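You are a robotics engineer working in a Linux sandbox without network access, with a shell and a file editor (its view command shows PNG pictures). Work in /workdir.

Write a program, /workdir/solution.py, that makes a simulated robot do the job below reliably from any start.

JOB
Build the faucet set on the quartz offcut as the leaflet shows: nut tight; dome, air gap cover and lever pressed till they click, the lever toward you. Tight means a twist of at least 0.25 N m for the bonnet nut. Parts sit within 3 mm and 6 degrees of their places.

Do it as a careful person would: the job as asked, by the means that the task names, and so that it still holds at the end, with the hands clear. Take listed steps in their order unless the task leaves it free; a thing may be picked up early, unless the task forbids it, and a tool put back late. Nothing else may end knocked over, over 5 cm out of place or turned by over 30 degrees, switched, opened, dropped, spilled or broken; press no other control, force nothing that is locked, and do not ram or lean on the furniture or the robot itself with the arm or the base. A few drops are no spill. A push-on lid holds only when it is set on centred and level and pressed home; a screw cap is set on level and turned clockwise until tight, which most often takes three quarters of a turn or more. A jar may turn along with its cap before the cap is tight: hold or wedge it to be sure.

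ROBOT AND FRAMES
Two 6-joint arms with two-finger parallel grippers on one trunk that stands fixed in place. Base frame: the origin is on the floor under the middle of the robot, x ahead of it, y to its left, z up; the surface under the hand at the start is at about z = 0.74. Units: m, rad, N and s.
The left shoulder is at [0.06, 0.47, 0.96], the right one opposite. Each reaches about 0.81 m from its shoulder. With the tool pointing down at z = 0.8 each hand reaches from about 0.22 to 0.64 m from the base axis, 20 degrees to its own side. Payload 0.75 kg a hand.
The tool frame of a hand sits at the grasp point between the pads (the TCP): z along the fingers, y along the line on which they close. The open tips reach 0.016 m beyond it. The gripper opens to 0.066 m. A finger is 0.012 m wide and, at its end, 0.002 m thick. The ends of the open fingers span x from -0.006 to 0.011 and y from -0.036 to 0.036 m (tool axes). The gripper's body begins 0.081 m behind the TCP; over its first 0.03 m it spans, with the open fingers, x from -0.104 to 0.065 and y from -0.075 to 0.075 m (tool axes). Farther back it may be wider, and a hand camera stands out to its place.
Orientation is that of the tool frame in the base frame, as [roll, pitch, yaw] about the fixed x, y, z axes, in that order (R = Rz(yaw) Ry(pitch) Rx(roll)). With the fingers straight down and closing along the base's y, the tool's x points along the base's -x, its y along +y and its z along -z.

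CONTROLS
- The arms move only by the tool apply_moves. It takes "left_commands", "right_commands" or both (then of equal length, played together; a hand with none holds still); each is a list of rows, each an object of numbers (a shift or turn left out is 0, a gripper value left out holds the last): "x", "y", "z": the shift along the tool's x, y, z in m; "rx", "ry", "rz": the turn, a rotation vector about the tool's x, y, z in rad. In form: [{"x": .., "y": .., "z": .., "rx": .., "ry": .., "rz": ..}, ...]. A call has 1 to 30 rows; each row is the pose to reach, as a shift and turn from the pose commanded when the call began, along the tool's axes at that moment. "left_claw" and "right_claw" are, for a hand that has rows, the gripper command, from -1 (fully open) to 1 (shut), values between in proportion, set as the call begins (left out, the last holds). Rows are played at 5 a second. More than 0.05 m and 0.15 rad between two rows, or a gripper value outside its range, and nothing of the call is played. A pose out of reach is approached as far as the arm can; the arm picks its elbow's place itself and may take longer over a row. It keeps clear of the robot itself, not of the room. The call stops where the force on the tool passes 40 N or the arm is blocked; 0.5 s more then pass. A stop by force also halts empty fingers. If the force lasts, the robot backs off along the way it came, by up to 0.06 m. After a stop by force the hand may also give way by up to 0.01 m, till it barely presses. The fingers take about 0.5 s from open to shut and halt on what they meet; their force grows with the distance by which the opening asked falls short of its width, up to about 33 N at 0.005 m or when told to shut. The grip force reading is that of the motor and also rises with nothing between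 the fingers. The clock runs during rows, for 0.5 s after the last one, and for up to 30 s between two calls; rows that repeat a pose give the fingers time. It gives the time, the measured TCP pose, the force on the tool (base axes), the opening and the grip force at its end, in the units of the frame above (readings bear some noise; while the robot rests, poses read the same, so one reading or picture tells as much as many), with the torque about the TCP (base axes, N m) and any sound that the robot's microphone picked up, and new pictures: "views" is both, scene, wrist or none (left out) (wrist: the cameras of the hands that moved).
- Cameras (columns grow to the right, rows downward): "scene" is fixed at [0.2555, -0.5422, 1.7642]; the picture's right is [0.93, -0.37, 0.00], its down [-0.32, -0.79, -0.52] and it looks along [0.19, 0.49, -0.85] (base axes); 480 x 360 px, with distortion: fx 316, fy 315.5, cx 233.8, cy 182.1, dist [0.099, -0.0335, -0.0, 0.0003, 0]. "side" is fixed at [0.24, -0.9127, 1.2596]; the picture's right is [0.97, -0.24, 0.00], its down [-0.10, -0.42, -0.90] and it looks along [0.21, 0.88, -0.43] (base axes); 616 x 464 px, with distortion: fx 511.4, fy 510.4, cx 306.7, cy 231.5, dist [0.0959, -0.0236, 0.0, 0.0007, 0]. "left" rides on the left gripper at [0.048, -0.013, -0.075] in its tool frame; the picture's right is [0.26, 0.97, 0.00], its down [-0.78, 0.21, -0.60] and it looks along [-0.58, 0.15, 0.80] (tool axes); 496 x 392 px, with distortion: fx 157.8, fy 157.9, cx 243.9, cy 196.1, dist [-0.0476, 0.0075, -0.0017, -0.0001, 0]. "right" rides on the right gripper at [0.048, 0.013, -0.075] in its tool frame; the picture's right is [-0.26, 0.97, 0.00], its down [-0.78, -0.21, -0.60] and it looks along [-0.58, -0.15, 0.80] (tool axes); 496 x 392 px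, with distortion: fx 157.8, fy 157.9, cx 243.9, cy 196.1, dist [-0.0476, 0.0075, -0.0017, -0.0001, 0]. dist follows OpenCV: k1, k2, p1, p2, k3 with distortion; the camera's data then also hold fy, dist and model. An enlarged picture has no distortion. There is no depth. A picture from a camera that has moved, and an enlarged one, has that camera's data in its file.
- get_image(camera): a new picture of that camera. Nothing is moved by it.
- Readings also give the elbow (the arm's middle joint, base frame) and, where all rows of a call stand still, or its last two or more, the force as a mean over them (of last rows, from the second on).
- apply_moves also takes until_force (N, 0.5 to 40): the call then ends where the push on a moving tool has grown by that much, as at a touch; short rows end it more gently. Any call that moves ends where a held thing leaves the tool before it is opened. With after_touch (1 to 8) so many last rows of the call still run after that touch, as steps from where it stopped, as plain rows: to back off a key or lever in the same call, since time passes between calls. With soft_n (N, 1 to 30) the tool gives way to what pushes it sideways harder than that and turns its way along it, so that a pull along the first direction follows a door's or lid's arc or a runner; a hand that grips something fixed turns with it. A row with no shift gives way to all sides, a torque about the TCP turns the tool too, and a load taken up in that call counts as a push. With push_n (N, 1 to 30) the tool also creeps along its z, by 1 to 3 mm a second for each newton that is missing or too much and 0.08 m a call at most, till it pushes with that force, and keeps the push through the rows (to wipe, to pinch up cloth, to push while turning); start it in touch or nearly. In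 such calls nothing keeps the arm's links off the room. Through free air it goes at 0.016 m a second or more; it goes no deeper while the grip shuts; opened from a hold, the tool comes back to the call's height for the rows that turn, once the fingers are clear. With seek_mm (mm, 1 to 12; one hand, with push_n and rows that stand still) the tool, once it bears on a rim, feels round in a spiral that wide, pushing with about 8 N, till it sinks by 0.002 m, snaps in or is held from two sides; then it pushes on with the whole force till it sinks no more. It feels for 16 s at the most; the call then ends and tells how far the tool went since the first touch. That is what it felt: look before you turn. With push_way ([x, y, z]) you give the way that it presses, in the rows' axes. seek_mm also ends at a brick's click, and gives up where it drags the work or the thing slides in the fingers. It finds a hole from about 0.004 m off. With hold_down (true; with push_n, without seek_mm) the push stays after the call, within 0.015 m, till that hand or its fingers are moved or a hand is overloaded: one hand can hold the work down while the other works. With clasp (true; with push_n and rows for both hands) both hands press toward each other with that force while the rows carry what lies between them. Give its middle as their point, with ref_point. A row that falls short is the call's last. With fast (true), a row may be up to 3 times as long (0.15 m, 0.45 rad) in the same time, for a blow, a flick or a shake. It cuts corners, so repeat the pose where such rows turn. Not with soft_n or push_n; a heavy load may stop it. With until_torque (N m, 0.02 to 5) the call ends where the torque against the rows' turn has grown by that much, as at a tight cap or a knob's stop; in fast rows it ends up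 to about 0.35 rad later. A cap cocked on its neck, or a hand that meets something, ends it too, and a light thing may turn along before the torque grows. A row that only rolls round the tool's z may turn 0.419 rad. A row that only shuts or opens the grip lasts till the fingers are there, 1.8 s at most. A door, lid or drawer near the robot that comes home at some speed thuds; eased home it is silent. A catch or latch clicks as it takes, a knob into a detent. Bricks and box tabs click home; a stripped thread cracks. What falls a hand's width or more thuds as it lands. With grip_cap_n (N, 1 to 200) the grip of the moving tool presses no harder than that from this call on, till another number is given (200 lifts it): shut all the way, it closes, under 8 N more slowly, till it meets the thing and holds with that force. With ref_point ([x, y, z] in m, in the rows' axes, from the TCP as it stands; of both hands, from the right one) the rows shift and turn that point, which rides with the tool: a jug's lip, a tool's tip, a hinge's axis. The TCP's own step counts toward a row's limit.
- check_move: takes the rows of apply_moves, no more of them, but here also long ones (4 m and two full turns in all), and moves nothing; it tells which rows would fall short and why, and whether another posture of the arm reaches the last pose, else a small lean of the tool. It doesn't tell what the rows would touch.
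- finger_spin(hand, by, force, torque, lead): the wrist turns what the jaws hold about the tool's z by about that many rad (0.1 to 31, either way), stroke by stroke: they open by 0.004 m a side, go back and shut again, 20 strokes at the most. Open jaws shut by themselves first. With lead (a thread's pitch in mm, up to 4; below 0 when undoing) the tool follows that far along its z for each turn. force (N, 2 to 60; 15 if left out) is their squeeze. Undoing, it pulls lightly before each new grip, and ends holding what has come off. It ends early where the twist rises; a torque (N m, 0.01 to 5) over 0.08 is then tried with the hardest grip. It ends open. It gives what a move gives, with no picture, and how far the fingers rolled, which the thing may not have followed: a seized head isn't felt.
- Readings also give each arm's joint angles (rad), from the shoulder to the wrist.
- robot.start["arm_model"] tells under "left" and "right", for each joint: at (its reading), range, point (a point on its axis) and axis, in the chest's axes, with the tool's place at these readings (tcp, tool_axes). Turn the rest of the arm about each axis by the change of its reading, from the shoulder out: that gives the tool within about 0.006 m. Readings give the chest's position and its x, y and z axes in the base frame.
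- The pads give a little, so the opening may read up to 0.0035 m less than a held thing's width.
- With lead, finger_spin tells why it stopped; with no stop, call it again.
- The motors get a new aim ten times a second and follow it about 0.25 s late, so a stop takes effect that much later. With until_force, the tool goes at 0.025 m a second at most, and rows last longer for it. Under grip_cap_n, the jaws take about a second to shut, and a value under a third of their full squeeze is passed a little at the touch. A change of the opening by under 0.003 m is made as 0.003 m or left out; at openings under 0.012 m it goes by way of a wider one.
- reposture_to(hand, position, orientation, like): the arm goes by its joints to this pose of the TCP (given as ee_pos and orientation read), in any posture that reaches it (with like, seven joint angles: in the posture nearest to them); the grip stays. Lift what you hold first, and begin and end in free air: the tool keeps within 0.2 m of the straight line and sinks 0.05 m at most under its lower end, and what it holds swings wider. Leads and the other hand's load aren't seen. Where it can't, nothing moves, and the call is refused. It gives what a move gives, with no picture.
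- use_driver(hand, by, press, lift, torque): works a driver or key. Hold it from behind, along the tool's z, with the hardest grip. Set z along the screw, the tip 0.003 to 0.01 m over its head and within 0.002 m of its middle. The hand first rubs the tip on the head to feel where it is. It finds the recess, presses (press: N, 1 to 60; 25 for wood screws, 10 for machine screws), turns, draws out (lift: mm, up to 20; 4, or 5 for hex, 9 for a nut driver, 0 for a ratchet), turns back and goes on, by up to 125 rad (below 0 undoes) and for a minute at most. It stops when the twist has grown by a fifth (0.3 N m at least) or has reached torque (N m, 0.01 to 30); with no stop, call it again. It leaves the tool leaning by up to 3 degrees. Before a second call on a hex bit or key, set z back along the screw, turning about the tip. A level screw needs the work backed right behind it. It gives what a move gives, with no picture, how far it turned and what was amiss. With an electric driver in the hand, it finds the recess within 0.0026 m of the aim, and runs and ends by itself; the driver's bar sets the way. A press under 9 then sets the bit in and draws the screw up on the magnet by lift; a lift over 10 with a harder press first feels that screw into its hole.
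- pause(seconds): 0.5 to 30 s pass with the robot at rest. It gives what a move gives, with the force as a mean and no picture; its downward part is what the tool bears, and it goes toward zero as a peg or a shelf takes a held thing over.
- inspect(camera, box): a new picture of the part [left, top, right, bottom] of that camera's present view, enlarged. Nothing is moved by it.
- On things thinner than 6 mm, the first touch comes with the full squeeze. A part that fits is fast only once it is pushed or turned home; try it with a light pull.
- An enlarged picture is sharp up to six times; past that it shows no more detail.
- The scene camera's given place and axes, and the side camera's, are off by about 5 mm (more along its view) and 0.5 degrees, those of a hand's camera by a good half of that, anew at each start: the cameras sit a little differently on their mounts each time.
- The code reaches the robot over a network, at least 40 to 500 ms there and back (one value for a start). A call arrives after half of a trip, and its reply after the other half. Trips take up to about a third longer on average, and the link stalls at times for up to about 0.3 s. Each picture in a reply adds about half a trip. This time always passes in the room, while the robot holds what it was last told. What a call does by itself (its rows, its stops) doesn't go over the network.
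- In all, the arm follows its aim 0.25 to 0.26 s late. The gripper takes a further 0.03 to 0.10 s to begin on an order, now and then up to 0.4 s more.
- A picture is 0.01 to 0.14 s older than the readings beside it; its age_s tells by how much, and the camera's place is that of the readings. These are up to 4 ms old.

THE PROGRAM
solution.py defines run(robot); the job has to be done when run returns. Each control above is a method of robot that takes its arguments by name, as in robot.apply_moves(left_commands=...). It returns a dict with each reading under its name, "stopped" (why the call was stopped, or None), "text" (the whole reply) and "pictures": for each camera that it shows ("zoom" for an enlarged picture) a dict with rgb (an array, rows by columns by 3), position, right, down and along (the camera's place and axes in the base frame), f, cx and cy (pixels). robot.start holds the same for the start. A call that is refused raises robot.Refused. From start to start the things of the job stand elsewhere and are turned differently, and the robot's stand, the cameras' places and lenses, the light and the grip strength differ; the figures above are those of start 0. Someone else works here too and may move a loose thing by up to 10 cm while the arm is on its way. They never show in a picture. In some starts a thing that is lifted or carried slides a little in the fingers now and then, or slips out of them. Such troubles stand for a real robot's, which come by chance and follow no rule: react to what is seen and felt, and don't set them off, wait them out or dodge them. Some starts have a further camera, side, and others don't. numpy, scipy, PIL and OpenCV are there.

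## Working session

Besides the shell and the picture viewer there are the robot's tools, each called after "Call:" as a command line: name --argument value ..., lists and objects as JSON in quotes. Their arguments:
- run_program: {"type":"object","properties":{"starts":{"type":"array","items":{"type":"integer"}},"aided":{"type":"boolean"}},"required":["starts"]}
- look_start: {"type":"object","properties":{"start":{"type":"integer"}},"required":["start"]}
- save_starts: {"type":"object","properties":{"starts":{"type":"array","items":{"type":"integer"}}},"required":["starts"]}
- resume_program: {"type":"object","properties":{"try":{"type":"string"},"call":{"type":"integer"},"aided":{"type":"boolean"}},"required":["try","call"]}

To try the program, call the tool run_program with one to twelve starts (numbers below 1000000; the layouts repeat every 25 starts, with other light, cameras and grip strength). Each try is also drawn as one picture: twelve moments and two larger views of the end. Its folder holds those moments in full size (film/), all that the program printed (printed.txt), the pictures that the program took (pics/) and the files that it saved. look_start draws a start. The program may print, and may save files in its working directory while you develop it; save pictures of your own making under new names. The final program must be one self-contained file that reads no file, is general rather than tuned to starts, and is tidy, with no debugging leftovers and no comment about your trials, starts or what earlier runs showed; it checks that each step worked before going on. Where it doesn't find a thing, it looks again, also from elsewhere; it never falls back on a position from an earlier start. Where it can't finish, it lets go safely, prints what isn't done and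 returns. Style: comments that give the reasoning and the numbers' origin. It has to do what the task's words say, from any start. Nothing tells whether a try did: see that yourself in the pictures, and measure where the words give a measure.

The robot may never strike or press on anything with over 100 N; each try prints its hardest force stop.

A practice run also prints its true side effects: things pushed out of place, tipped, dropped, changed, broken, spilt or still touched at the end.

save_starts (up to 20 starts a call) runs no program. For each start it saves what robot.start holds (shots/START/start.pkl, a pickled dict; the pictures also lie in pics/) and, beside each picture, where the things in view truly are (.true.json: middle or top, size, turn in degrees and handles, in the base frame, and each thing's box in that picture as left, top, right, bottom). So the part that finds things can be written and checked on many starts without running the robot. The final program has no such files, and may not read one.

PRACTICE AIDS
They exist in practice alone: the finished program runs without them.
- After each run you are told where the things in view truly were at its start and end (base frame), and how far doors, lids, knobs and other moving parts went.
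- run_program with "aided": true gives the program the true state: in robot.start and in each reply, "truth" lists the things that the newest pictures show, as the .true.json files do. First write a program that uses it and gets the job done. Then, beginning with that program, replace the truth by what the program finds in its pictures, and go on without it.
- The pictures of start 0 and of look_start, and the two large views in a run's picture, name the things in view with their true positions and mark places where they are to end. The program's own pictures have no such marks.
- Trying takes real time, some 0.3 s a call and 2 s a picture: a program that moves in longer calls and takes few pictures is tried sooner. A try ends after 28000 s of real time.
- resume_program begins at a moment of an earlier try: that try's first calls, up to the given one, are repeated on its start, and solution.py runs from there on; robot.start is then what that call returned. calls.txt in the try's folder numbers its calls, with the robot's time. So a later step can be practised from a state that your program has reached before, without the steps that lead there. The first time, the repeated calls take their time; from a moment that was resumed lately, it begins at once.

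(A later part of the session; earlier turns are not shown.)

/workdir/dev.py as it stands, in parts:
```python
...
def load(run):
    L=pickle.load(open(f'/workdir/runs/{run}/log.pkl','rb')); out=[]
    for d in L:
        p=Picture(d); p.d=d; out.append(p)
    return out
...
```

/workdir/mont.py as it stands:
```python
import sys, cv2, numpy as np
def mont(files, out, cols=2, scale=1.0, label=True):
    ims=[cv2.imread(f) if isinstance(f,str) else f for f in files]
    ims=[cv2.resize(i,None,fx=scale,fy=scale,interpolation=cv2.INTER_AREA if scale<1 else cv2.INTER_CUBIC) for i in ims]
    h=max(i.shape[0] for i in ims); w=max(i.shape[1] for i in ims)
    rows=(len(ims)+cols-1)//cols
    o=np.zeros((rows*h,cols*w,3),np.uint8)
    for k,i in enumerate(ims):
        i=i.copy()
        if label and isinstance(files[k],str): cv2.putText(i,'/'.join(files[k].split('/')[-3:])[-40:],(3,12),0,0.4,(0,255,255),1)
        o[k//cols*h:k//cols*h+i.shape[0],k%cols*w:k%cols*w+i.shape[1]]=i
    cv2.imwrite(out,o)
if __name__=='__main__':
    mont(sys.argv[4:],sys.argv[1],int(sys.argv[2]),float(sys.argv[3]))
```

```bash
cd /workdir; cat src/f_parts.py src/g_plan.py; cat dev.py mk.py
```

```text
# ----------------------------------------------------------------------------
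# The parts: where they go and how they can be held
# ----------------------------------------------------------------------------

YAWS = np.arange(-165, 181, 15) * DEG
TILTS = np.array([-45, -30, -15, 0, 12, 22, 30, 37, 44, 51, 58]) * DEG


def floor(points):
    """The height of the board or the table under each point."""
    x, y = points[..., 0] / MM, points[..., 1] / MM
    on_board = (x > BOARD_X[0]) & (x < BOARD_X[1]) & (y > BOARD_Y[0]) & (y < BOARD_Y[1])
    return np.where(on_board, BOARD_TOP, TABLE_TOP) * MM


def raised(T, height):
    return moved(T, np.asarray(height)[..., None] * Z)


class Part:
    """A loose part. Lengths are given in mm.

    seat: its origin's place in the finished set.
    entry, clear: the heights of its origin at which it meets what it fits on,
        and at which it passes over everything there.
    holds: bands that the fingers can close on, as (height, radius, how far the
        fingertips may reach below the part's bottom).
    """

    def __init__(self, name, shape, seat, entry, holds, clear=None, facing=None, press=4):
        self.name, self.shape, self.facing, self.press = name, shape, facing, press
        self.seat, self.entry, self.clear = pose(np.array(seat) * MM), entry * MM, (clear or entry) * MM
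        self.T, self.mounted = None, False

        grasps = []
        for height, radius, under in holds:
            for tilt in TILTS:
                # The grip's middle lies between the fingertip's lowest corner
                # and the pad's middle, as far up as the room below allows.
                corner = np.array([np.interp(tilt, [-0.1, 0.1], FINGER_CUTS[0][1]), 0, FINGER_CUTS[0][0]]) * MM
                depth = (corner - PAD) @ [np.sin(tilt), 0, np.cos(tilt)]
                share = min(1, (height + under) * MM / depth)
                pad = corner + share * (PAD - corner)
                for yaw in YAWS:
                    R = pointing(yaw, tilt)
                    G = pose(height * MM * Z - R @ pad, R)
                    opening = min(round(2 * radius) + 18, round(WIDEST / MM))
                    # Neither open nor shut may the fingers touch another bit of the part.
                    rest = shape.cloud[(norm(shape.cloud[:, :2]) > (radius + 0.8) * MM)]
                    room = min(gap(fingers(w).solids + palm(1).solids + palm(-1).solids, G, rest)
                               for w in (round(2 * radius), opening))
                    if room > 1.5 * MM:
                        cost = max(0, 1 - room / (6 * MM)) + 0.6 * (1 - share) + 0.5 * tilt ** 2 + 0.4 * (tilt < 0)
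                        grasps.append((G, pad, 2 * radius * MM, opening * MM, max(0, share * depth - height * MM), cost))
        self.grasps, self.pads, self.widths, self.openings, self.unders, self.costs = map(np.array, zip(*grasps))

    @property
    def middle(self):
        return apply(self.T, self.shape.middle)

    @property
    def lift(self):
        """How far it has to rise to be off any stand that it may be on."""
        return 0.05 if self.shape is SPOUT else 0.03

    def rest(self):
        """The way it stands or lies by itself on a flat top: poses over the origin."""
        turns = {SPOUT: [rot(-15.2 * DEG * Y)], PUMP: [rot(side * 98 * DEG * X) for side in (1, -1)]}
        poses = [pose(R=R) for R in turns.get(self.shape, [np.eye(3)])]
        return [moved(T, -np.r_[apply(T, self.shape.middle)[:2], apply(T, self.shape.hull)[:, 2].min()]) for T in poses]


def kit():
    """The parts in the leaflet's order."""
    thin = [(2, 27, 4), (2, 27, 0)]
    return [
        Part("base ring", BASE_RING, (0, 0, 0), 76, [(4, 29, 3), (4, 29, -0.5)]),
        Part("lower bearing ring", BEARING_RING, (0, 0, 10), 76, thin),
        Part("spout", SPOUT, (0, 0, 14), 76, [(36, 27, 0)], facing="swivels", press=15),
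        Part("upper bearing ring", BEARING_RING, (0, 0, 62), 76, thin),
        Part("cartridge", CARTRIDGE, (0, 0, 50), 76, [(47, 12.45, 0), (22, 17.35, 0)], facing="keyed", press=12),
        Part("nut", NUT, (0, 0, 72), 91, [(14, 26.35, 0)], clear=123),
        Part("dome", DOME, (0, 0, 90), 105, [(5.5, 26.2, -1)], clear=123, press=20),
        Part("lever", LEVER, (0, 0, 105), 123, [(12, 19.5, -2)], facing="keyed", press=20),
        Part("air gap cover", COVER, (0, SIDE, 3), 42, [(36, 22.5, 0), (24, 22.5, 0)], press=20),
        Part("soap pump", PUMP, (0, -SIDE, -30.5), 14, [(82, 12.9, 0), (53, 12.9, 0)], facing="swivels", press=10)]


# ----------------------------------------------------------------------------
# The workplace: what stands in the way, ways round it, and plans to bring a
# part to its seat
# ----------------------------------------------------------------------------

class Trouble(Exception):
    """A step didn't work out; the part has to be looked for again."""


class Workplace:
    def __init__(self, robot):
        self.robot = robot
        self.arms = [Arm(robot, "left"), Arm(robot, "right")]
        self.parts = kit()
        self.held, self.hold = None, None       # the part in a hand, and its pose in the tool's frame

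    def scene(self, without=None):
        """Everything solid, as (shape, pose)."""
        fixed = [(shape, np.eye(4)) for shape in (SLAB, STANDS, LEAFLET)]
        return fixed + [(part.shape, part.T) for part in self.parts if part.T is not None and part is not without]

    def cloud(self, without=None):
        return np.vstack([apply(T, shape.cloud) for shape, T in self.scene(without)])

    @staticmethod
    def headroom(arm, tools, opening=WIDEST):
        """How far the lowest corner of the hand is above the board or the table."""
        corners = np.vstack([fingers(round(opening / MM)).hull[::12], arm.palm.hull[::4]]
                            + [hull.corners for hull in arm.palm.solids + fingers(round(opening / MM), 2).solids])
        points = corners @ tools[..., :3, :3].swapaxes(-1, -2) + tools[..., None, :3, 3]
        return (points[..., 2] - floor(points)).min(-1)

    @staticmethod
    def room(arm, tool, cloud, opening=WIDEST):
        """How far the hand is from the nearest point of the cloud."""
        return gap(fingers(round(opening / MM)).solids + arm.palm.solids, tool, cloud)

    def travel(self, arm, goal, **options):
        """Goes to a posture, raising the arm at the shoulder as far as it takes
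        to pass over everything."""
        for other in self.arms:
            if other is not arm and np.abs(other.q - PARKED).max() > 0.1 and np.abs(goal - PARKED).max() > 0:
                self.travel(other, PARKED)
        cloud = self.cloud(self.held)
        tree = cKDTree(cloud)

        def clearances(q):
            tools = arm.tool(q)
            room = np.minimum([self.room(arm, tool, cloud, arm.grip) for tool in tools], self.headroom(arm, tools))
            if self.held and arm.grip < WIDEST:
                points = np.array([apply(tool @ self.hold, self.held.shape.cloud[::5]) for tool in tools])
                room = np.minimum(room, np.minimum(tree.query(points, distance_upper_bound=0.05)[0],
                                                   points[..., 2] - floor(points)).min(1))
            return room

        # The ends may be tight; elsewhere 25 mm cover the lag and corners cut.
        ends = np.array([arm.q, goal])
        tight, places = clearances(ends), arm.tool(ends)[:, :3, 3]
        routes = []
        for height in -1, 0.06, 0.11, 0.16, 0.21, 0.27:
            tops = ends.copy()
            tops[:, 1] -= np.maximum(height - places[:, 2], 0) / norm((places - arm.base[:3, 3])[:, :2])
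            corners = np.array([ends[0], tops[0], tops[1], ends[1]])
            q = np.vstack([np.linspace(a, b, 2 + int(np.abs((b - a) * [1, 1, 1, 0.4, 0.4, 0.4]).max() / 0.025))
                           for a, b in zip(corners, corners[1:])])
            away = norm(arm.tool(q)[:, None, :3, 3] - places)
            shortfall = (np.minimum((tight - 3 * MM + 0.25 * away).min(1), 25 * MM) - clearances(q)).max()
            routes.append((shortfall, [c for before, c in zip(corners, corners[1:]) if np.any(c != before)]))
            if shortfall <= 0:
                break
        if arm.follow(min(routes, key=lambda route: route[0])[1] or [goal], **options):
            raise Trouble("the arm was stopped on its way")

    def viewpoints(self, arm, point, distances, slants=(0, 20, 40, 55)):
        """Postures, best first, from which the hand camera sees a point past its
        fingers: it does along the tool's z."""
        azimuth = bearing(point - arm.base[:3, 3])
        distance, slant, turn, roll = (grid.ravel() for grid in np.meshgrid(
            distances, np.array(slants) * DEG, np.arange(-90, 91, 30) * DEG, [0, -0.8, 0.8]))
        R = pointing(azimuth + turn, slant - 0.1, roll)
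        eyes = point - distance[:, None] * (R @ unit([-0.1, 0, 1]))
        tools = pose(eyes - R @ arm.mount[:3, 3], R)
        q = arm.joints(tools)
        cost = awkwardness(q) + 0.1 * np.abs(turn) + 0.1 * np.abs(roll) + distance
        cloud = self.cloud(self.held)
        for k in np.argsort(cost):
            if (np.isfinite(cost[k]) and self.headroom(arm, tools[k]) > 0.04 and self.room(arm, tools[k], cloud) > 0.035
                    and unhidden(eyes[k], point[None], [(LEAFLET, np.eye(4))])[0]):
                yield q[k]

    def stagings(self, part):
        """Free places to set a part down for a new grip: near the middle of each
        arm's reach, and between the two, where the other arm can take over."""
        tree = cKDTree(self.cloud(part)[:, :2])
        spots = np.array([(x, y, 0) for x in (-205, -100, -40, 20) for y in range(-400, 401, 40)]) * MM
        spots[:, 2] = floor(spots)
        body = inverse(self.arms[1].root) @ pose(), self.arms[1].base
        poses = []
        for anchor in (0.34, 0), (0.42, 0.3), (0.42, -0.3):
            anchor = apply(body[1] @ body[0], np.r_[anchor, 0])
            found = 0
            for spot in spots[np.argsort(norm((spots - anchor)[:, :2]))]:
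                free = []
                for T in (pose(spot, spin(Z, yaw)) @ rest for rest in part.rest() for yaw in YAWS):
                    points = apply(T, part.shape.cloud[::7])
                    low = points[points[:, 2] < spot[2] + 14 * MM]
                    margin = low[:, None] + 8 * MM * np.array([X, -X, Y, -Y])
                    if (tree.query(points[:, :2])[0].min() > 25 * MM and np.all(floor(margin) == spot[2])
                            and low[:, 0].min() > TABLE_EDGE * MM + 0.03):
                        free.append(T)
                poses += free
                found += bool(free)
                if found == 2:
                    break
        return poses

    def plan(self, part, shunned=()):
        """The first leg (arm, grasp's index, where to, whether that is the seat)
        of the cheapest way to the seat, with up to two stops for a new grip.

        Reach is worked out for all grasps at all places at once. Collisions take
        longer, so only the plan in the lead is checked for them, till one stays
        in the lead.
        """
        yaws = [0] if part.facing == "keyed" else YAWS
        seats = [part.seat @ pose(R=spin(Z, yaw)) for yaw in yaws]
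        sites = np.array([part.T] + seats + self.stagings(part))
        final = np.arange(1, 1 + len(seats))
        # A part is let go just high enough for the fingertips to stay clear.
        drop = np.where(part.unders > 0, part.unders + MM, 0) * (np.arange(len(sites)) > 0)[:, None]
        tools = raised(sites[:, None] @ part.grasps, drop)
        rise = np.full(len(sites), part.lift)
        rise[final] = part.clear - part.seat[2, 3] + 12 * MM
        cost = np.array([awkwardness(arm.joints(tools)) / 2 + awkwardness(arm.joints(raised(tools, rise[:, None]))) / 2
                         for arm in self.arms]) + part.costs / 2
        for a, arm in enumerate(self.arms):
            feasible = np.isfinite(cost[a])
            cost[a][feasible] += np.where(self.headroom(arm, tools[feasible]) > -0.7 * MM, 0, np.inf)
        cost[:, 0] += 4 * tools[0, :, 2, 1] ** 2       # the fingers come down best when they close level
        for a, grasp in shunned:
            cost[a, 0] += 1.5 * (norm(rotvec(inverse(tools[0]) @ grasp)) < 20 * DEG)
        if part.facing == "swivels":
            cost[:, final] += (0.8 * (np.abs(yaws) > 0.01) + 0.4 * np.abs(yaws))[:, None]

        cloud = self.cloud(part)
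        tree = cKDTree(cloud[norm(cloud[:, :2] - part.seat[:2, 3]) > 0.035])
        for s in final:
            cost[:, s] += np.inf if tree.query(apply(sites[s], part.shape.cloud))[0].min() < 8 * MM else 0

        checked = set()
        while True:
            legs = self.cheapest(cost, final)
            if legs is None:
                raise Trouble(f"no grip brings the {part.name} to its seat")
            fresh = {(a, s, g) for a, g, *ends in legs for s in ends} - checked
            if not fresh:
                a, g, _, s = legs[0]
                return self.arms[a], g, sites[s], s in final
            for a, s, g in fresh:
                room = min(self.room(self.arms[a], raised(tools[s, g], h), cloud, w)
                           for h, w in ((0, part.widths[g]), (0, part.openings[g]), (0.015, part.openings[g]),
                                        (0.035, part.openings[g])))
                cost[a, s, g] += np.inf if room < -0.5 * MM else 3 * max(0, 1 - room / (6 * MM)) ** 2
            checked |= fresh

    @staticmethod
    def cheapest(cost, final):
        """Legs (arm, grasp, from, to) for costs by arm, site and grasp; site 0 is the start."""
        best, least = None, np.inf
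        resting, history = np.r_[0, np.full(cost.shape[1] - 1, np.inf)], []
        for _ in range(3):
            taking = resting[:, None] + cost
            origin = taking.argmin(1)
            arriving = (taking.min(1)[:, None] + cost + 2).transpose(1, 0, 2).reshape(cost.shape[1], -1)
            history.append((origin, arriving.argmin(1)))
            resting = arriving.min(1)
            if resting[final].min() < least:
                site, least, best = final[resting[final].argmin()], resting[final].min(), []
                for origin, choice in reversed(history):
                    a, g = divmod(choice[site], cost.shape[2])
                    best.insert(0, (a, g, origin[a, g], site))
                    site = origin[a, g]
            resting[:final[-1] + 1] = np.inf
        return best
import glob,pickle,sys,time,json
for _f in sorted(glob.glob('/workdir/src/*.py')):
    exec(compile(open(_f).read(),_f,'exec'))
from mont import mont
np.set_printoptions(precision=3,suppress=True,linewidth=200)
def draw(pic,items,scale=2,text='',im=None,crop=None):
    im=cv2.resize(cv2.cvtColor(pic.rgb,cv2.COLOR_RGB2BGR),None,fx=scale,fy=scale,interpolation=cv2.INTER_CUBIC)
    cols=[(0,0,255),(0,255,0),(255,0,255),(255,255,0),(0,160,255),(255,0,0)]
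    for k,(sh,T) in enumerate(items):
        _,px,nr,w,_=pic.contour(sh,T,limit=3000)
        for u in (px+0.5)*scale-0.5: cv2.circle(im,(int(u[0]*8),int(u[1]*8)),6,cols[k%6],-1,cv2.LINE_AA,3)
    if text: cv2.putText(im,text,(3,14),0,0.5,(0,255,255),1)
    return im
def load(run):
    L=pickle.load(open(f'/workdir/runs/{run}/log.pkl','rb')); out=[]
    for d in L:
        p=Picture(d); p.d=d; out.append(p)
    return out
def grid(pic,O,U,V,ur,vr,ppm=8,text=''):
    """picture resampled on the plane O+uU+vV (mm), with a grid"""
    u=np.arange(ur[0],ur[1],1/ppm); v=np.arange(vr[1],vr[0],-1/ppm)
    P=O+MM*(u[None,:,None]*U+v[:,None,None]*V)
    im=cv2.remap(cv2.cvtColor(pic.rgb,cv2.COLOR_RGB2BGR),pic.project(P).astype(np.float32),None,cv2.INTER_CUBIC); o=im.copy()
    for a in range(int(np.ceil(ur[0]/5))*5,int(ur[1]),5):
        x=int(round((a-ur[0])*ppm)); cv2.line(o,(x,0),(x,im.shape[0]),(0,0,255) if a%10==0 else (255,128,0),1)
    for a in range(int(np.ceil(vr[0]/5))*5,int(vr[1]),5):
        y=int(round((vr[1]-a)*ppm)); cv2.line(o,(0,y),(im.shape[1],y),(0,0,255) if a%10==0 else (255,128,0),1)
    im=cv2.addWeighted(im,0.7,o,0.3,0)
    for a in range(int(np.ceil(ur[0]/10))*10,int(ur[1]),10): cv2.putText(im,str(a),(int((a-ur[0])*ppm)+1,im.shape[0]-3),0,0.35,(0,255,255),1)
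    for a in range(int(np.ceil(vr[0]/10))*10,int(vr[1]),10): cv2.putText(im,str(a),(1,int((vr[1]-a)*ppm)-1),0,0.35,(0,255,255),1)
    cv2.putText(im,text,(30,12),0,0.45,(0,255,255),1)
    return im
from scipy.spatial import cKDTree
def coarse(pic,sh,T,reach=30,step=2):
    """shift across the view that puts the contour on edges"""
    _,px,nr,w,_=pic.contour(sh,T,limit=150)
    g=np.mgrid[-reach:reach+1:step,-reach:reach+1:step].reshape(2,-1).T
    dx=cv2.GaussianBlur(pic.dx,(0,0),1.5); dy=cv2.GaussianBlur(pic.dy,(0,0),1.5)
    at=px[None]+g[:,None]; a=sample(dx,at); b=sample(dy,at)
    nx,ny=nr[None,:,0,None],nr[None,:,1,None]
    ac=norm(a*nx+b*ny); al=norm(b*nx-a*ny)
    s=((ac-al)/(ac+al+0.015)*pic.inside(at))@w
    d=g[s.argmax()]; c=apply(T,sh.middle); z=(c-pic.eye)@pic.T[:3,2]
    return moved(T,pic.T[:3,:2]@d*z/pic.f)
def shapefit(build,P,free,obs,widths=(4,3,2,1.5,1.2),sig=1.0):
    """obs: list of [pic,T,prior,T0]"""
    P=dict(P)
    for width in widths:
        sh=build(P); pert=[]
        for k in free:
            Q=dict(P); Q[k]+=0.002; s2=build(Q)
            i=cKDTree(np.c_[s2.edges[:,:3],1e-3*(s2.edges[:,6:9]+s2.edges[:,9:12])]).query(np.c_[sh.edges[:,:3],1e-3*(sh.edges[:,6:9]+sh.edges[:,9:12])])[1]
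            d=(s2.edges[i,:3]-sh.edges[:,:3])/0.002; d[norm(d)>0.01]=0; pert.append(d)
        n=len(obs); m=len(free); rowsJ=[];W=[];O=[];S=[]
        H0=np.zeros((6*n+m,)*2); g0=np.zeros(6*n+m)
        for a,(pic,T,prior,T0) in enumerate(obs):
            pts,px,nr,w,rows=pic.contour(sh,T,limit=1000)
            J=np.zeros((len(pts),6*n+m)); Jp=pic.motion(pts,nr,T[:3,3]); J[:,6*a:6*a+6]=Jp
            for b,d in enumerate(pert): J[:,6*n+b]=np.sum(Jp[:,:3]*(d[rows]@T[:3,:3].T),1)
            o,s=pic.edges_across(px,nr,int(2.5*width)+2); rowsJ.append(J);W.append(w*min(1,150/w.sum()));O.append(o);S.append(s)
            H0[6*a:6*a+6,6*a:6*a+6]=prior; g0[6*a:6*a+6]=prior@difference(T,T0)
        H0[6*n:,6*n:]=np.eye(m)/sig**2
        J,W,O,S=map(np.concatenate,(rowsJ,W,O,S)); st=np.zeros(6*n+m)
        for w in np.linspace(width,max(1,0.6*width),6):
            pull=S**2*np.exp(-0.5*((O-(J@st)[:,None])/w)**2); tot=pull.sum(1); tr=W*tot/(tot+0.12)/(0.5*w)**2
            H=H0+J.T@(tr[:,None]*J); st=np.linalg.solve(H,J.T@(tr*(pull*O).sum(1)/(tot+1e-9))-g0)
        for a,o in enumerate(obs): o[1]=moved(o[1],st[6*a:6*a+3],st[6*a+3:6*a+6])
        for b,k in enumerate(free): P[k]+=st[6*n+b]
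    sd=np.sqrt(np.diag(np.linalg.inv(H))[6*n:])
    print(' '.join(f'{k}={P[k]:.2f}({s:.2f})' for k,s in zip(free,sd)))
    return P
def hough(obs,at,rr,zr,ppm=8,text='',occl=None):
    r=np.arange(rr[0],rr[1],1/ppm*2)+1e-3; z=np.arange(zr[1],zr[0],-1/ppm*2); acc=np.zeros((len(z),len(r)))
    t=np.arange(48)*2*np.pi/48; c=np.c_[np.cos(t),np.sin(t),0*t]; tg=np.c_[-np.sin(t),np.cos(t),0*t]
    for o in obs:
        pic,T=o[:2]
        P=(np.array(at)+r[None,:,None,None]*c+z[:,None,None,None]*Z)*MM
        u=pic.project(apply(T,P)); d=unit(pic.project(apply(T,P+1e-4*tg))-u)
        a=sample(pic.dx,u); b=sample(pic.dy,u); nx,ny=d[...,1,None],-d[...,0,None]
        ac=norm(a*nx+b*ny); al=norm(b*nx-a*ny); s=np.maximum(ac-2*al,0)/(ac+0.04)*pic.inside(u)
        acc+=s.mean(-1)*min(1,pic.f/norm(apply(T,np.array(at)*MM)-pic.eye)/3000)
    from scipy.ndimage import maximum_filter
    pk=np.argwhere((acc==maximum_filter(acc,5))&(acc>0.45*acc.max())); pk=sorted(pk,key=lambda i:-acc[tuple(i)])[:14]
    print(text,' '.join(f'({r[j]:.1f},{z[i]:.1f}:{acc[i,j]/acc.max():.2f})' for i,j in pk))
    im=cv2.resize((acc/acc.max()*255).astype(np.uint8),None,fx=2,fy=2); im=cv2.applyColorMap(im,cv2.COLORMAP_INFERNO)
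    for a in range(int(np.ceil(rr[0]/5))*5,int(rr[1]),5): cv2.putText(im,'|'+str(a),(int((a-rr[0])*ppm)-1,im.shape[0]-3),0,0.35,(0,255,0),1)
    for a in range(int(np.ceil(zr[0]/5))*5,int(zr[1]),5): cv2.putText(im,'_'+str(a),(1,int((zr[1]-a)*ppm)-1),0,0.35,(0,255,0),1)
    return im
def side_grid(pic,T,at,ur,vr,ppm=8,text='',axis=Z):
    """plane through the axis, facing the camera; v is true height for points in that plane"""
    O=apply(T,np.array(at)*MM); V=T[:3,:3]@axis; U=unit(np.cross(V,pic.eye-O))
    return grid(pic,O,U,V,ur,vr,ppm,text+f' el={90-angle_between(V,pic.eye-O)/DEG:.0f}')
def readT(p):
    r=p.d['read']; cam=p.d['cam']; return pose(r[cam+'_ee_pos'],Rotation.from_euler('xyz',r[cam+'_orientation']).as_matrix())
def pack(ims,out,W=1900):
    rows=[[]]
    for i in ims:
        if sum(j.shape[1]+4 for j in rows[-1])+i.shape[1]>W: rows.append([])
        rows[-1].append(i)
    H=sum(max(i.shape[0] for i in r)+4 for r in rows); o=np.zeros((H,max(sum(j.shape[1]+4 for j in r) for r in rows),3),np.uint8); y=0
    for r in rows:
        x=0
        for i in r: o[y:y+i.shape[0],x:x+i.shape[1]]=i; x+=i.shape[1]+4
        y+=max(i.shape[0] for i in r)+4
    cv2.imwrite(out,o)
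class FakeRobot:
    def __init__(s,n): s.start=pickle.load(open(f'/workdir/shots/{n}/start.pkl','rb'))
def things(n):
    T={}
    for f in glob.glob(f'/workdir/shots/{n}/pics/*.true.json'):
        for t in json.load(open(f))['things']: T[(t['name'],tuple(t['centre']))]=t
    return list(T.values())
def truthpose(part,t,S):
    """pose in the slab frame of an upright part from a truth entry"""
    R=spin(Z,(t['yaw']+90)*DEG); c=np.array(t['centre'])-S
    return pose(c-R@part.shape.middle,R)
NAMES={'base ring':'base ring','lower bearing ring':'bearing ring','upper bearing ring':'bearing ring','spout':'swivel spout','cartridge':'faucet cartridge','nut':'bonnet nut','dome':'dome cover','lever':'faucet lever','air gap cover':'air gap cover','soap pump':'soap pump'}
import sys,glob
s=''.join(open(f).read() for f in sorted(glob.glob('/workdir/src/*.py')))
for f in sys.argv[1:]: s+='\n\n'+open(f).read()
compile(s,'solution.py','exec')
open('/workdir/solution.py','w').write(s); print(len(s.splitlines()),'lines')
```

```bash
cd /workdir; cat t7.py; echo ------; cat t9.py; echo -----; cat t.py; echo ----; cat x/e4.py; echo; cat shots/2/pics/*scene.true.json | head -c 3500; ls shots/2/pics runs/005_start0/pics | head -100
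```

```text
from dev import *
np.random.seed(0)
TIPS=fingers(66,2); TIPS.edges=TIPS.edges[TIPS.edges[:,2]>-0.017]
SIG=np.r_[[.012]*3,[.04]*3,[.001,.002,.01,.01],[.003]*3,[.005]*3]
def solve(a,obs,S,x,sig=SIG,floor=(0.4e-3,0.002),cam=None):
    cam=cam or (lambda o,x:a.camera(o['q'],x))
    def res(x):
        out=[x/sig]
        for o in obs:
            if o['kind']=='f': d=difference(inverse(a.tool(o['q'],x[:16]))@a.camera(o['q'],x[:16])@o['L'],np.eye(4)); Rm=o['R0']
            else: C=cam(o,x); d=difference(C@o['L'],S)
            out.append(o['W']@d)
        return np.concatenate(out)
    for it in range(3):
        r=res(x); J=np.array([(res(x+1e-6*e)-r)/1e-6 for e in np.eye(len(x))]).T; x=x-np.linalg.solve(J.T@J,J.T@r)
    return x,np.linalg.inv(J.T@J),res(x)
def whiten(info,T,eye,floor=(0.3e-3,0.0015)):
    A=np.eye(6); d=T[:3,3]-eye; A[:3,3:]=-np.array([[0,-d[2],d[1]],[d[2],0,-d[0]],[-d[1],d[0],0]])
    C=np.linalg.inv(info)+A@np.linalg.inv(doubt(*floor))@A.T
    return np.linalg.cholesky(np.linalg.inv(C)).T
if __name__=='__main__':
  OUT={}
  for n in(0,1):
    L=load(f'011_start{n}'); rb=FakeRobot(n); S=pose(np.array([t for t in things(n) if t['name']=='quartz offcut'][0]['centre'])-[0,0,.01])
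    for side in('left','right'):
        a=Arm(rb,side); obs=[]; x=np.zeros(16); t0=time.time()
        for p in L:
            if p.d['side']!=side: continue
            q=p.d['q']
            if p.d['tag']=='fingers':
                p.T=a.mount; T,info=fit([p],TIPS,np.eye(4),doubt(.003,.005),(16,10,6,3,1.5)); print('tips',p.support(TIPS,T),difference(T,np.eye(4))*1000)
                obs.append(dict(kind='f',q=q,L=inverse(p.T)@T,R0=0,W=whiten(info,T,p.eye,(.5e-3,.003))))
            elif p.d['tag']=='station':
                p.T=a.camera(q,x); p.scene=[(fingers(66),a.tool(q,x))]; c=[]
                for k in range(8 if len(obs)<5 else 3):
                    e=np.random.multivariate_normal(x,P)*(k>0)+x*(k==0); G=p.T@inverse(a.camera(q,e))@S
                    c.append(fit([p],SLAB,coarse(p,SLAB,G,40 if len(obs)<5 else 12),doubt(.02,.08),(6,4,2,1.2)))
                sup=[p.support(SLAB,T)[0] for T,_ in c]; T,info=c[np.argmax(sup)]
                print(f'{max(sup):.2f}:{norm(difference(T,S)[:3])*1000:.1f}',end=' ')
                obs.append(dict(kind='s',q=q,L=inverse(p.T)@T,W=whiten(info,T,p.eye),way=p.d['way'],sup=max(sup)))
            else: continue
            x,P,r=solve(a,obs,S,x)
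        print(); print(n,side,time.time()-t0,x[:6]/DEG,x[6:10]*1000,x[10:13]*1000,x[13:]/DEG); print('chi',norm(r[16:].reshape(-1,6)).round(1))
        OUT[n,side]=(obs,x,S)
  pickle.dump(OUT,open('cal.pkl','wb'))
------
from dev import *
O=pickle.load(open('cal.pkl','rb')); ims=[]; PG={}
for (n,side),(obs,x,S) in O.items():
    a=Arm(FakeRobot(n),side); a.assume(S); e=[]
    for o in obs[:9]:
        p=Picture.__new__(Picture); p.q=o['q']; p.T=a.mount if o['kind']=='f' else a.camera(o['q']); T=p.T@o['L']; e.append(norm(T[:3,3])*1000*(o['kind']=='s'))
        a.learn(p,T,o['W'].T@o['W'],o['kind']=='f')
    print(np.round(e,1),[round(norm((a.camera(o['q'])@o['L'])[:3,3])*1000,1).item() for o in obs[9:]]); print(a.terms[:3],a.terms[3:11]/DEG)
    for p in load(f'011_start{n}'):
        if p.d['side']==side and p.d['tag']=='peg': p.T=a.camera(p.d['q']); PG.setdefault((n,side),[]).append(p)
if __name__=='__main__':
  l=PG[1,'left']; r=PG[1,'right']; I=np.eye(4)
  ims=[side_grid(l[1],I,(-75,215,0),(-40,40),(-70,-25),5,'base'),side_grid(l[3],I,(-75,300,0),(-40,40),(-70,-25),5,'bear'),side_grid(l[5],I,(70,215,0),(-40,40),(-70,0),5,'hub'),side_grid(l[7],I,(70,395,0),(-30,30),(-70,10),5,'post'),
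  side_grid(r[1],I,(119,-215,0),(-35,35),(-70,-10),5,'lever'),side_grid(r[3],I,(125,-300,0),(-35,35),(-70,10),5,'holder'),grid(r[0],np.array([0,0,-.04]),X,Y,(90,150),(-245,-185),5,'lever z-40'),grid(r[2],np.array([0,0,-.008]),X,Y,(90,150),(-330,-270),5,'holder z-8'),grid(l[4],np.array([0,0,-.02]),X,Y,(40,100),(185,245),5,'hub z-20'),grid(l[0],np.array([0,0,-.04]),X,Y,(-110,-40),(180,250),5,'base z-40'),cv2.cvtColor(r[5].rgb,cv2.COLOR_RGB2BGR),cv2.cvtColor(l[9].rgb,cv2.COLOR_RGB2BGR)]
  pack(ims,'v/a.png')
-----
from dev import *
n=2
w=Workplace(FakeRobot(n)); th=things(n)
S=np.array([t for t in th if t['name']=='quartz offcut'][0]['centre'])-[0,0,.0095]
for a in w.arms: a.assume(pose(S))
for p in w.parts:
    c=sorted([t for t in th if t['name']==NAMES[p.name]],key=lambda t:t['centre'][1]); t=c[-1 if p.name.startswith('upper') else 0]
    p.T=truthpose(p,t,S)
a=w.arms[0]
for p in w.parts[:2]:
  cloud=w.cloud(p); print(len(cloud),p.T[:3,3])
  for g in range(8,len(p.grasps),24):
    T=p.T@p.grasps[g]; U=p.seat@p.grasps[g]
    print(g,p.pads[g]*1000,p.unders[g].round(4),p.costs[g].round(2),awkwardness(a.joints(T)).round(2),awkwardness(a.joints(raised(U,.088))).round(2),(np.array([w.headroom(a,T),w.room(a,T,cloud),w.room(a,T,cloud,p.widths[g]),w.room(a,raised(U,p.unders[g]+.001),cloud,p.widths[g]),w.room(a,raised(U,.035),cloud)])*1000).round(1))
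----
def viewq(a,P,d,az,el,roll):
    R=pointing(az,el-0.1,roll); T=pose(P-d*R@unit([-0.1,0,1])-R@a.mount[:3,3],R); return a.joints(T),T
def run(robot):
    A=[Arm(robot,s) for s in('left','right')]; rng=np.random.default_rng(1)
    S=np.array(truth(robot,'quartz offcut')[0]['centre'])-[0,0,0.01]
    for a in A: sync(a)
    for a in A:
        a.look(apply(a.tool(),[0.003,0,0.005]),0.04,'fingers'); a.follow([np.array([0,-0.45,1.95,0,1.5,0])],speed=0.2)
    for a in A:
        az0=bearing(S-a.shoulder); n=0
        while n<18:
            q,T=viewq(a,S+[0,0,0.02],rng.uniform(0.2,0.42),az0+rng.uniform(-1.3,1.3),rng.uniform(0,1.0),rng.uniform(-1.5,1.5))
            if q[2]<0.85 or q[2]>2.5 or not 0.3<q[4]<2.1 or abs(q[3])>1.6 or abs(q[5])>2.6 or T[2,3]<0.97 or T[0,3]>0.62 or T[0,3]<0.25 or T[1,3]*a.sign<-0.2: continue
            n+=1; a.follow([q],speed=0.2,rest=1); D.append((a.side,'free',q,a.q,angles(a.shoulder,a.aim),0)); a.look(S+[0,0,0.02],0.15,'station')
        for k in range(3):
            T=pose(S+[0,0,0.125]+rng.normal(size=3)*0.005,pointing(az0+rng.uniform(-.3,.3),0.65))
            if a.joints(T)[2]<0.8: continue
            a.follow([a.joints(moved(T,[0,0,0.03]))],speed=0.2); e=[]
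            for i in range(5):
                a.follow([a.joints(T)],speed=0.04,rest=1); e.append(difference(a.tool(),T)); D.append((a.side,'settle',a.joints(T),a.q,angles(a.shoulder,a.aim),0))
            T=moved(T,[0,0,-0.01]); a.follow(a.line(T),speed=0.015,rest=1); e.append(difference(a.tool(),T))
            print(a.side,' | '.join(' '.join(f'{v*1000:4.1f}' for v in x[:3])+f' {norm(x[3:])/DEG:.1f}' for x in e))
        for P in ([[-.075,.215],[-.075,.3],[.07,.215],[.07,.395],[.2,.2]] if a.sign>0 else [[.119,-.215],[.125,-.3],[.2,-.2]]):
            P=S+np.r_[P,-0.04]
            for el in (0.3,1.0):
                q,T=viewq(a,P,0.24,bearing(P-a.shoulder),el,0); 
                a.follow([a.q-[0,.15,0,0,0,0],q-[0,.15,0,0,0,0],q],speed=0.2,rest=1); a.look(P,0.06 if P[0]-S[0]<0.19 else 0.4,'peg')
        a.follow([a.q-[0,.3,0,0,0,0],np.array([0,-0.45,1.95,0,1.5,0])],speed=0.2)
    dump()

{"time_s": 0.0, "things": [{"name": "base ring", "centre": [0.45, 0.2, 0.764], "size": [0.058, 0.058, 0.01], "yaw": -90.0, "tilt": 0, "foot_top_z": [0.759, 0.769], "box": [172, 144, 190, 155]}, {"name": "bearing ring", "centre": [0.45, 0.285, 0.762], "size": [0.054, 0.054, 0.004], "yaw": -90.0, "tilt": 0, "foot_top_z": [0.76, 0.764], "box": [165, 134, 181, 142]}, {"name": "swivel spout", "centre": [0.595, 0.283, 0.795], "size": [0.054, 0.22, 0.086], "yaw": 180.0, "tilt": 0, "foot_top_z": [0.752, 0.838], "box": [202, 111, 227, 141]}, {"name": "bearing ring", "centre": [0.45, 0.37, 0.762], "size": [0.054, 0.054, 0.004], "yaw": -90.0, "tilt": 0, "foot_top_z": [0.76, 0.764], "box": [159, 123, 173, 131]}, {"name": "faucet cartridge", "centre": [0.428, -0.115, 0.788], "size": [0.035, 0.038, 0.073], "yaw": -16.0, "tilt": 0, "foot_top_z": [0.752, 0.825], "box": [203, 188, 215, 213]}, {"name":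 "soap pump", "centre": [0.596, -0.379, 0.762], "size": [0.026, 0.082, 0.09], "yaw": 29.0, "tilt": 92, "foot_top_z": [0.742, 0.781], "box": [308, 234, 341, 274]}, {"name": "bonnet nut", "centre": [0.456, -0.227, 0.764], "size": [0.053, 0.053, 0.024], "yaw": 144.0, "tilt": 0, "foot_top_z": [0.752, 0.776], "box": [225, 218, 246, 240]}, {"name": "dome cover", "centre": [0.415, -0.451, 0.759], "size": [0.052, 0.052, 0.014], "yaw": 101.0, "tilt": 0, "foot_top_z": [0.752, 0.766], "box": [252, 296, 277, 321]}, {"name": "faucet lever", "centre": [0.605, -0.245, 0.77], "size": [0.039, 0.117, 0.035], "yaw": 73.0, "tilt": 0, "foot_top_z": [0.752, 0.787], "box": [267, 206, 311, 226]}, {"name": "air gap cover", "centre": [0.665, -0.369, 0.778], "size": [0.045, 0.045, 0.052], "yaw": 103.0, "tilt": 0, "foot_top_z": [0.752, 0.804], "box": [326, 224, 349, 251]}, {"name": "quartz offcut", "centre": [0.525, -0.015, 0.817], "size": [0.28, 0.12, 0.131], "yaw": -90.0, "tilt": 0, "foot_top_z": [0.752, 0.883], "box": [194, 136, 266, 213]}, {"name": "faucet kit board", "centre": [0.535, -0.015, 0.769], "size": [0.88, 0.32, 0.059], "yaw": -90.0, "tilt": 0, "foot_top_z": [0.74, 0.799], "box": [142, 110, 371, 323]}]}runs/005_start0/pics:
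000_left.json
000_left.png
000_right.json
000_right.png
000_scene.json
000_scene.png
000_side.json
000_side.png
004_zoom.json
004_zoom.png
008_zoom.json
008_zoom.png
011_zoom.json
011_zoom.png
015_zoom.json
015_zoom.png
018_zoom.json
018_zoom.png
022_zoom.json
022_zoom.png
025_zoom.json
025_zoom.png
029_zoom.json
029_zoom.png
033_zoom.json
033_zoom.png
034_zoom.json
034_zoom.png
038_zoom.json
038_zoom.png
042_zoom.json
042_zoom.png
043_zoom.json
043_zoom.png
046_zoom.json
046_zoom.png
050_zoom.json
050_zoom.png
053_zoom.json
053_zoom.png
057_zoom.json
057_zoom.png
062_zoom.json
062_zoom.png
065_zoom.json
065_zoom.png
069_zoom.json
069_zoom.png
072_zoom.json
072_zoom.png
076_zoom.json
076_zoom.png
079_zoom.json
079_zoom.png
083_zoom.json
083_zoom.png
088_zoom.json
088_zoom.png
089_zoom.json
089_zoom.png
092_zoom.json
092_zoom.png
096_zoom.json
096_zoom.png
097_zoom.json
097_zoom.png
100_zoom.json
100_zoom.png
104_zoom.json
104_zoom.png
105_zoom.json
105_zoom.png
108_zoom.json
108_zoom.png
112_zoom.json
112_zoom.png
113_zoom.json
113_zoom.png
116_zoom.json
116_zoom.png
120_zoom.json
120_zoom.png
121_zoom.json
121_zoom.png
124_zoom.json
124_zoom.png
128_zoom.json
128_zoom.png
129_zoom.json
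129_zoom.png
132_zoom.json
132_zoom.png

shots/2/pics:
000_left.json
000_left.png
000_left.true.json
000_right.json
000_right.png
```

View /workdir/start0/pics/000_side.png

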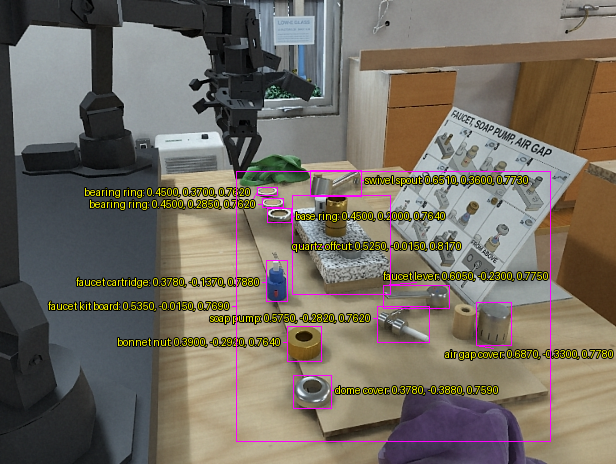

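View /workdir/start0/pics/000_scene.png

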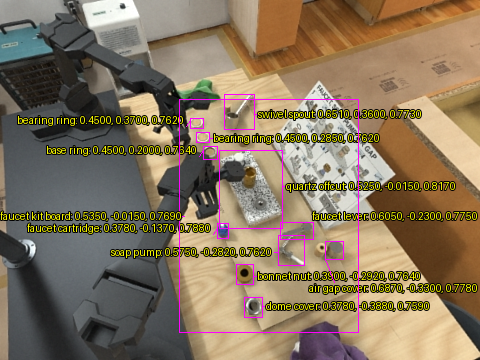

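```bash
cd /workdir; ls -la v | head -60; cat runs/011_start0/printed.txt | head -30; cat base.py | head -30; cat x/e3.py; python3 -c "
import pickle
s=pickle.load(open('shots/2/start.pkl','rb'))
for k,v in s.items():
    if k not in('pictures','text'): print(k,v)
"
```

```text
total 5132
drwxr-xr-x 2 agent agent    4096 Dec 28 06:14 .
drwxr-xr-x 9 agent agent    4096 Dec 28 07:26 ..
-rw-r--r-- 1 agent agent 2005838 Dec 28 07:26 a.png
-rw-r--r-- 1 agent agent 3237970 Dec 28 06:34 b.png
left  0.1  2.1 -3.4 0.6 | -0.9  1.3 -3.4 0.6 |  0.8 -0.7  1.9 0.3 | -0.9  1.4 -3.4 0.3 | -2.5 -0.1 -2.3 0.5 | -1.0  0.4 -2.8 0.2
left -1.5 -0.1 -3.5 0.4 | -1.5 -0.3 -2.3 0.6 | -0.9  0.2 -0.8 0.4 |  1.4 -0.8  1.1 0.8 | -1.4  0.8 -1.1 0.6 | -0.7  2.1 -4.0 0.6
left  0.0  0.9 -2.4 0.3 | -0.5 -1.3 -1.0 0.3 | -1.0  0.8 -0.4 0.5 | -1.4 -0.5 -0.6 0.5 | -0.7  1.0 -0.5 0.3 | -0.2  1.4 -2.6 0.3
right -0.1 -1.1 -2.7 0.2 | -0.9 -1.3 -4.2 0.6 |  1.0  0.4  0.9 0.3 | -0.0  0.5 -0.1 0.3 | -0.9 -0.3  0.7 0.6 | -0.0 -1.0 -0.5 0.3
right -1.6  0.2 -1.1 0.3 | -1.2 -1.4 -5.5 0.9 |  1.3  1.2  1.0 0.4 |  1.1 -1.8 -0.2 0.4 | -0.1 -1.4 -0.1 0.2 | -0.9 -0.8 -4.3 0.4
right  0.4 -1.3 -0.6 0.5 |  1.4  0.7 -0.4 0.4 | -1.4  1.0 -2.9 0.6 |  0.4 -0.4 -0.2 0.4 | -0.4 -0.1 -0.1 0.3 | -1.0 -0.1 -1.5 0.2
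import numpy as np, cv2, time, pickle, os
from scipy.spatial.transform import Rotation as Rot
def rv(v): return Rot.from_rotvec(np.asarray(v,float)).as_matrix()
def lg(R): return Rot.from_matrix(R).as_rotvec()
DOWN=np.diag([-1.,1,-1])
LAST=[None]
class Arm:
    def __init__(s,robot,side):
        s.robot=robot; s.side=side; s.take(robot.start)
    def take(s,r):
        LAST[0]=r; s.r=r; s.p=np.array(r[s.side+'_ee_pos']); s.R=Rot.from_euler('xyz',r[s.side+'_orientation']).as_matrix(); s.F=np.array(r[s.side+'_ft_force']); s.w=r[s.side+'_width']
        s.q=np.array(r[s.side+'_joint angles'])
        return r
    def rel(s,d,w=(0,0,0),step=0.04,astep=0.13,hold=0,claw=None,**kw):
        d=np.asarray(d,float); w=np.asarray(w,float)
        n=int(min(30-hold,max(1,np.ceil(np.linalg.norm(d)/step),np.ceil(np.linalg.norm(w)/astep))))
        dl=s.R.T@d; wl=s.R.T@w
        rows=[dict(zip(('x','y','z','rx','ry','rz'),map(float,np.r_[dl,wl]*(k+1)/n))) for k in range(n)]
        rows+=[rows[-1]]*hold
        a={s.side+'_commands':rows}
        if claw is not None: a[s.side+'_claw']=claw
        return s.take(s.robot.apply_moves(**a,**kw))
    def go(s,p,R,n=2,**kw):
        for i in range(n):
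            s.rel(np.asarray(p)-s.p,lg(R@s.R.T),**kw)
        return s.r
LOG=[]
def snap(robot,cam,box=None,tag=''):
    r=robot.get_image(camera=cam) if box is None else robot.inspect(camera=cam,box=[int(b) for b in box])
    p=dict(r['pictures']['zoom' if box is not None else cam]); p['cam']=cam; p['tag']=tag; p['box']=box
import pickle
LOG=[];D=[]
def truth(robot,name,r=None):
    return [t for t in (r or robot.start)['truth'] if t['name']==name]
_look=Arm.look
def look(self,point,radius,tag=''):
    p=_look(self,point,radius); LOG.append(dict(rgb=p.rgb,f=p.f,cx=p.centre[0],cy=p.centre[1],position=p.eye,right=p.T[:3,0],down=p.T[:3,1],along=p.T[:3,2],q=p.q,aim=self.aim,side=self.side,tag=tag,width=self.width,mount=self.mount,tool=self.tool(),way=np.sign(angles(self.shoulder,self.aim)-self.q-self.lag(self.q,0)),errors=self.errors.copy())); return p
Arm.look=look
def dump(): pickle.dump(LOG,open('log.pkl','wb')); pickle.dump(D,open('sys.pkl','wb'))
def sync(a):
    a.take(a.robot.reposture_to(hand=a.side,position=list(a.read[:3,3]),orientation=list(Rotation.from_matrix(a.read[:3,:3]).as_euler('xyz'))))
stopped None
clock 0.0
left_ee_pos [0.3257, 0.1394, 1.0479]
left_orientation [3.124, -0.014, 3.138]
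left_ft_force [-0.2, -0.4, 0.9]
left_moment [0.03, 0.06, -0.01]
left_width 0.0661
left_gripper_force 0.1
left_joint angles [0.894, 0.237, 0.0, 1.299, 0.0, 1.627, 0.89]
left_elbow [0.1399, 0.37, 1.238]
right_ee_pos [0.3715, -0.1893, 1.0123]
right_orientation [-3.128, -0.014, -3.138]
right_ft_force [0.2, -0.4, -0.3]
right_moment [-0.03, 0.04, 0.0]
right_width 0.0661
right_gripper_force 0.1
right_joint angles [0.733, 0.223, 0.0, 1.438, 0.0, 1.501, 0.728]
right_elbow [0.153, -0.386, 1.2391]
chest position [0.0001, -0.0, 0.96]
chest axes [[1.0, 0.0, 0.0], [0.0, 1.0, 0.0], [0.0, 0.0, 1.0]]
arm_model {'left': {'at': [0.89431, 0.23789, 0.0, 1.29922, 0.0, 1.62682, 0.89029], 'range': [[-3.05433, 3.05433], [-1.81514, 1.22173], [0.0, 0.0], [0.03491, 3.10669], [-3.05433, 3.05433], [-1.8326, 2.19911], [-3.05433, 3.05433]], 'point': [[0.06, 0.47, -0.048], [0.06, 0.47, 0.0], [0.06, 0.47, 0.0], [0.1405, 0.3697, 0.2775], [0.2656, 0.2139, 0.2843], [0.3282, 0.1359, 0.2876], [0.3267, 0.1378, 0.1829]], 'axis': [[0.0, 0.0, -1.0], [0.7798, 0.626, 0.0], [0.0, 0.0, 0.0], [0.7798, 0.626, 0.0], [-0.6257, 0.7794, -0.0337], [0.7798, 0.626, 0.0001], [0.0139, -0.0174, 0.9998]], 'slides': [False, False, False, False, False, False, False], 'tcp': [0.3255, 0.1394, 0.0879], 'tool_axes': [[-0.9999, 0.0031, 0.0132], [0.0034, 0.9998, 0.0174], [-0.0131, 0.0174, -0.9998]]}, 'right': {'at': [0.73356, 0.2241, 0.0, 1.43745, -0.0007, 1.50081, 0.72833], 'range': [[-3.05433, 3.05433], [-1.81514, 1.22173], [0.0, 0.0], [0.03491, 3.10669], [-3.05433, 3.05433], [-1.8326, 2.19911], [-3.05433, 3.05433]], 'point': [[0.06, -0.47, -0.0481], [0.06, -0.47, 0.0], [0.06, -0.47, 0.0], [0.1527, -0.3865, 0.2793], [0.3006, -0.2531, 0.2611], [0.3746, -0.1865, 0.2521], [0.373, -0.188, 0.1474]], 'axis': [[0.0, 0.0, 1.0], [-0.6695, 0.7428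, 0.0], [0.0, 0.0, 0.0], [-0.6695, 0.7428, 0.0], [0.7397, 0.6668, -0.0906], [-0.6696, 0.7428, -0.0007], [-0.0149, -0.0143, -0.9998]], 'slides': [False, False, False, False, False, False, False], 'tcp': [0.3717, -0.1893, 0.0524], 'tool_axes': [[-0.9999, -0.0044, 0.0141], [-0.0046, 0.9999, -0.0143], [-0.0141, -0.0143, -0.9998]]}}
```

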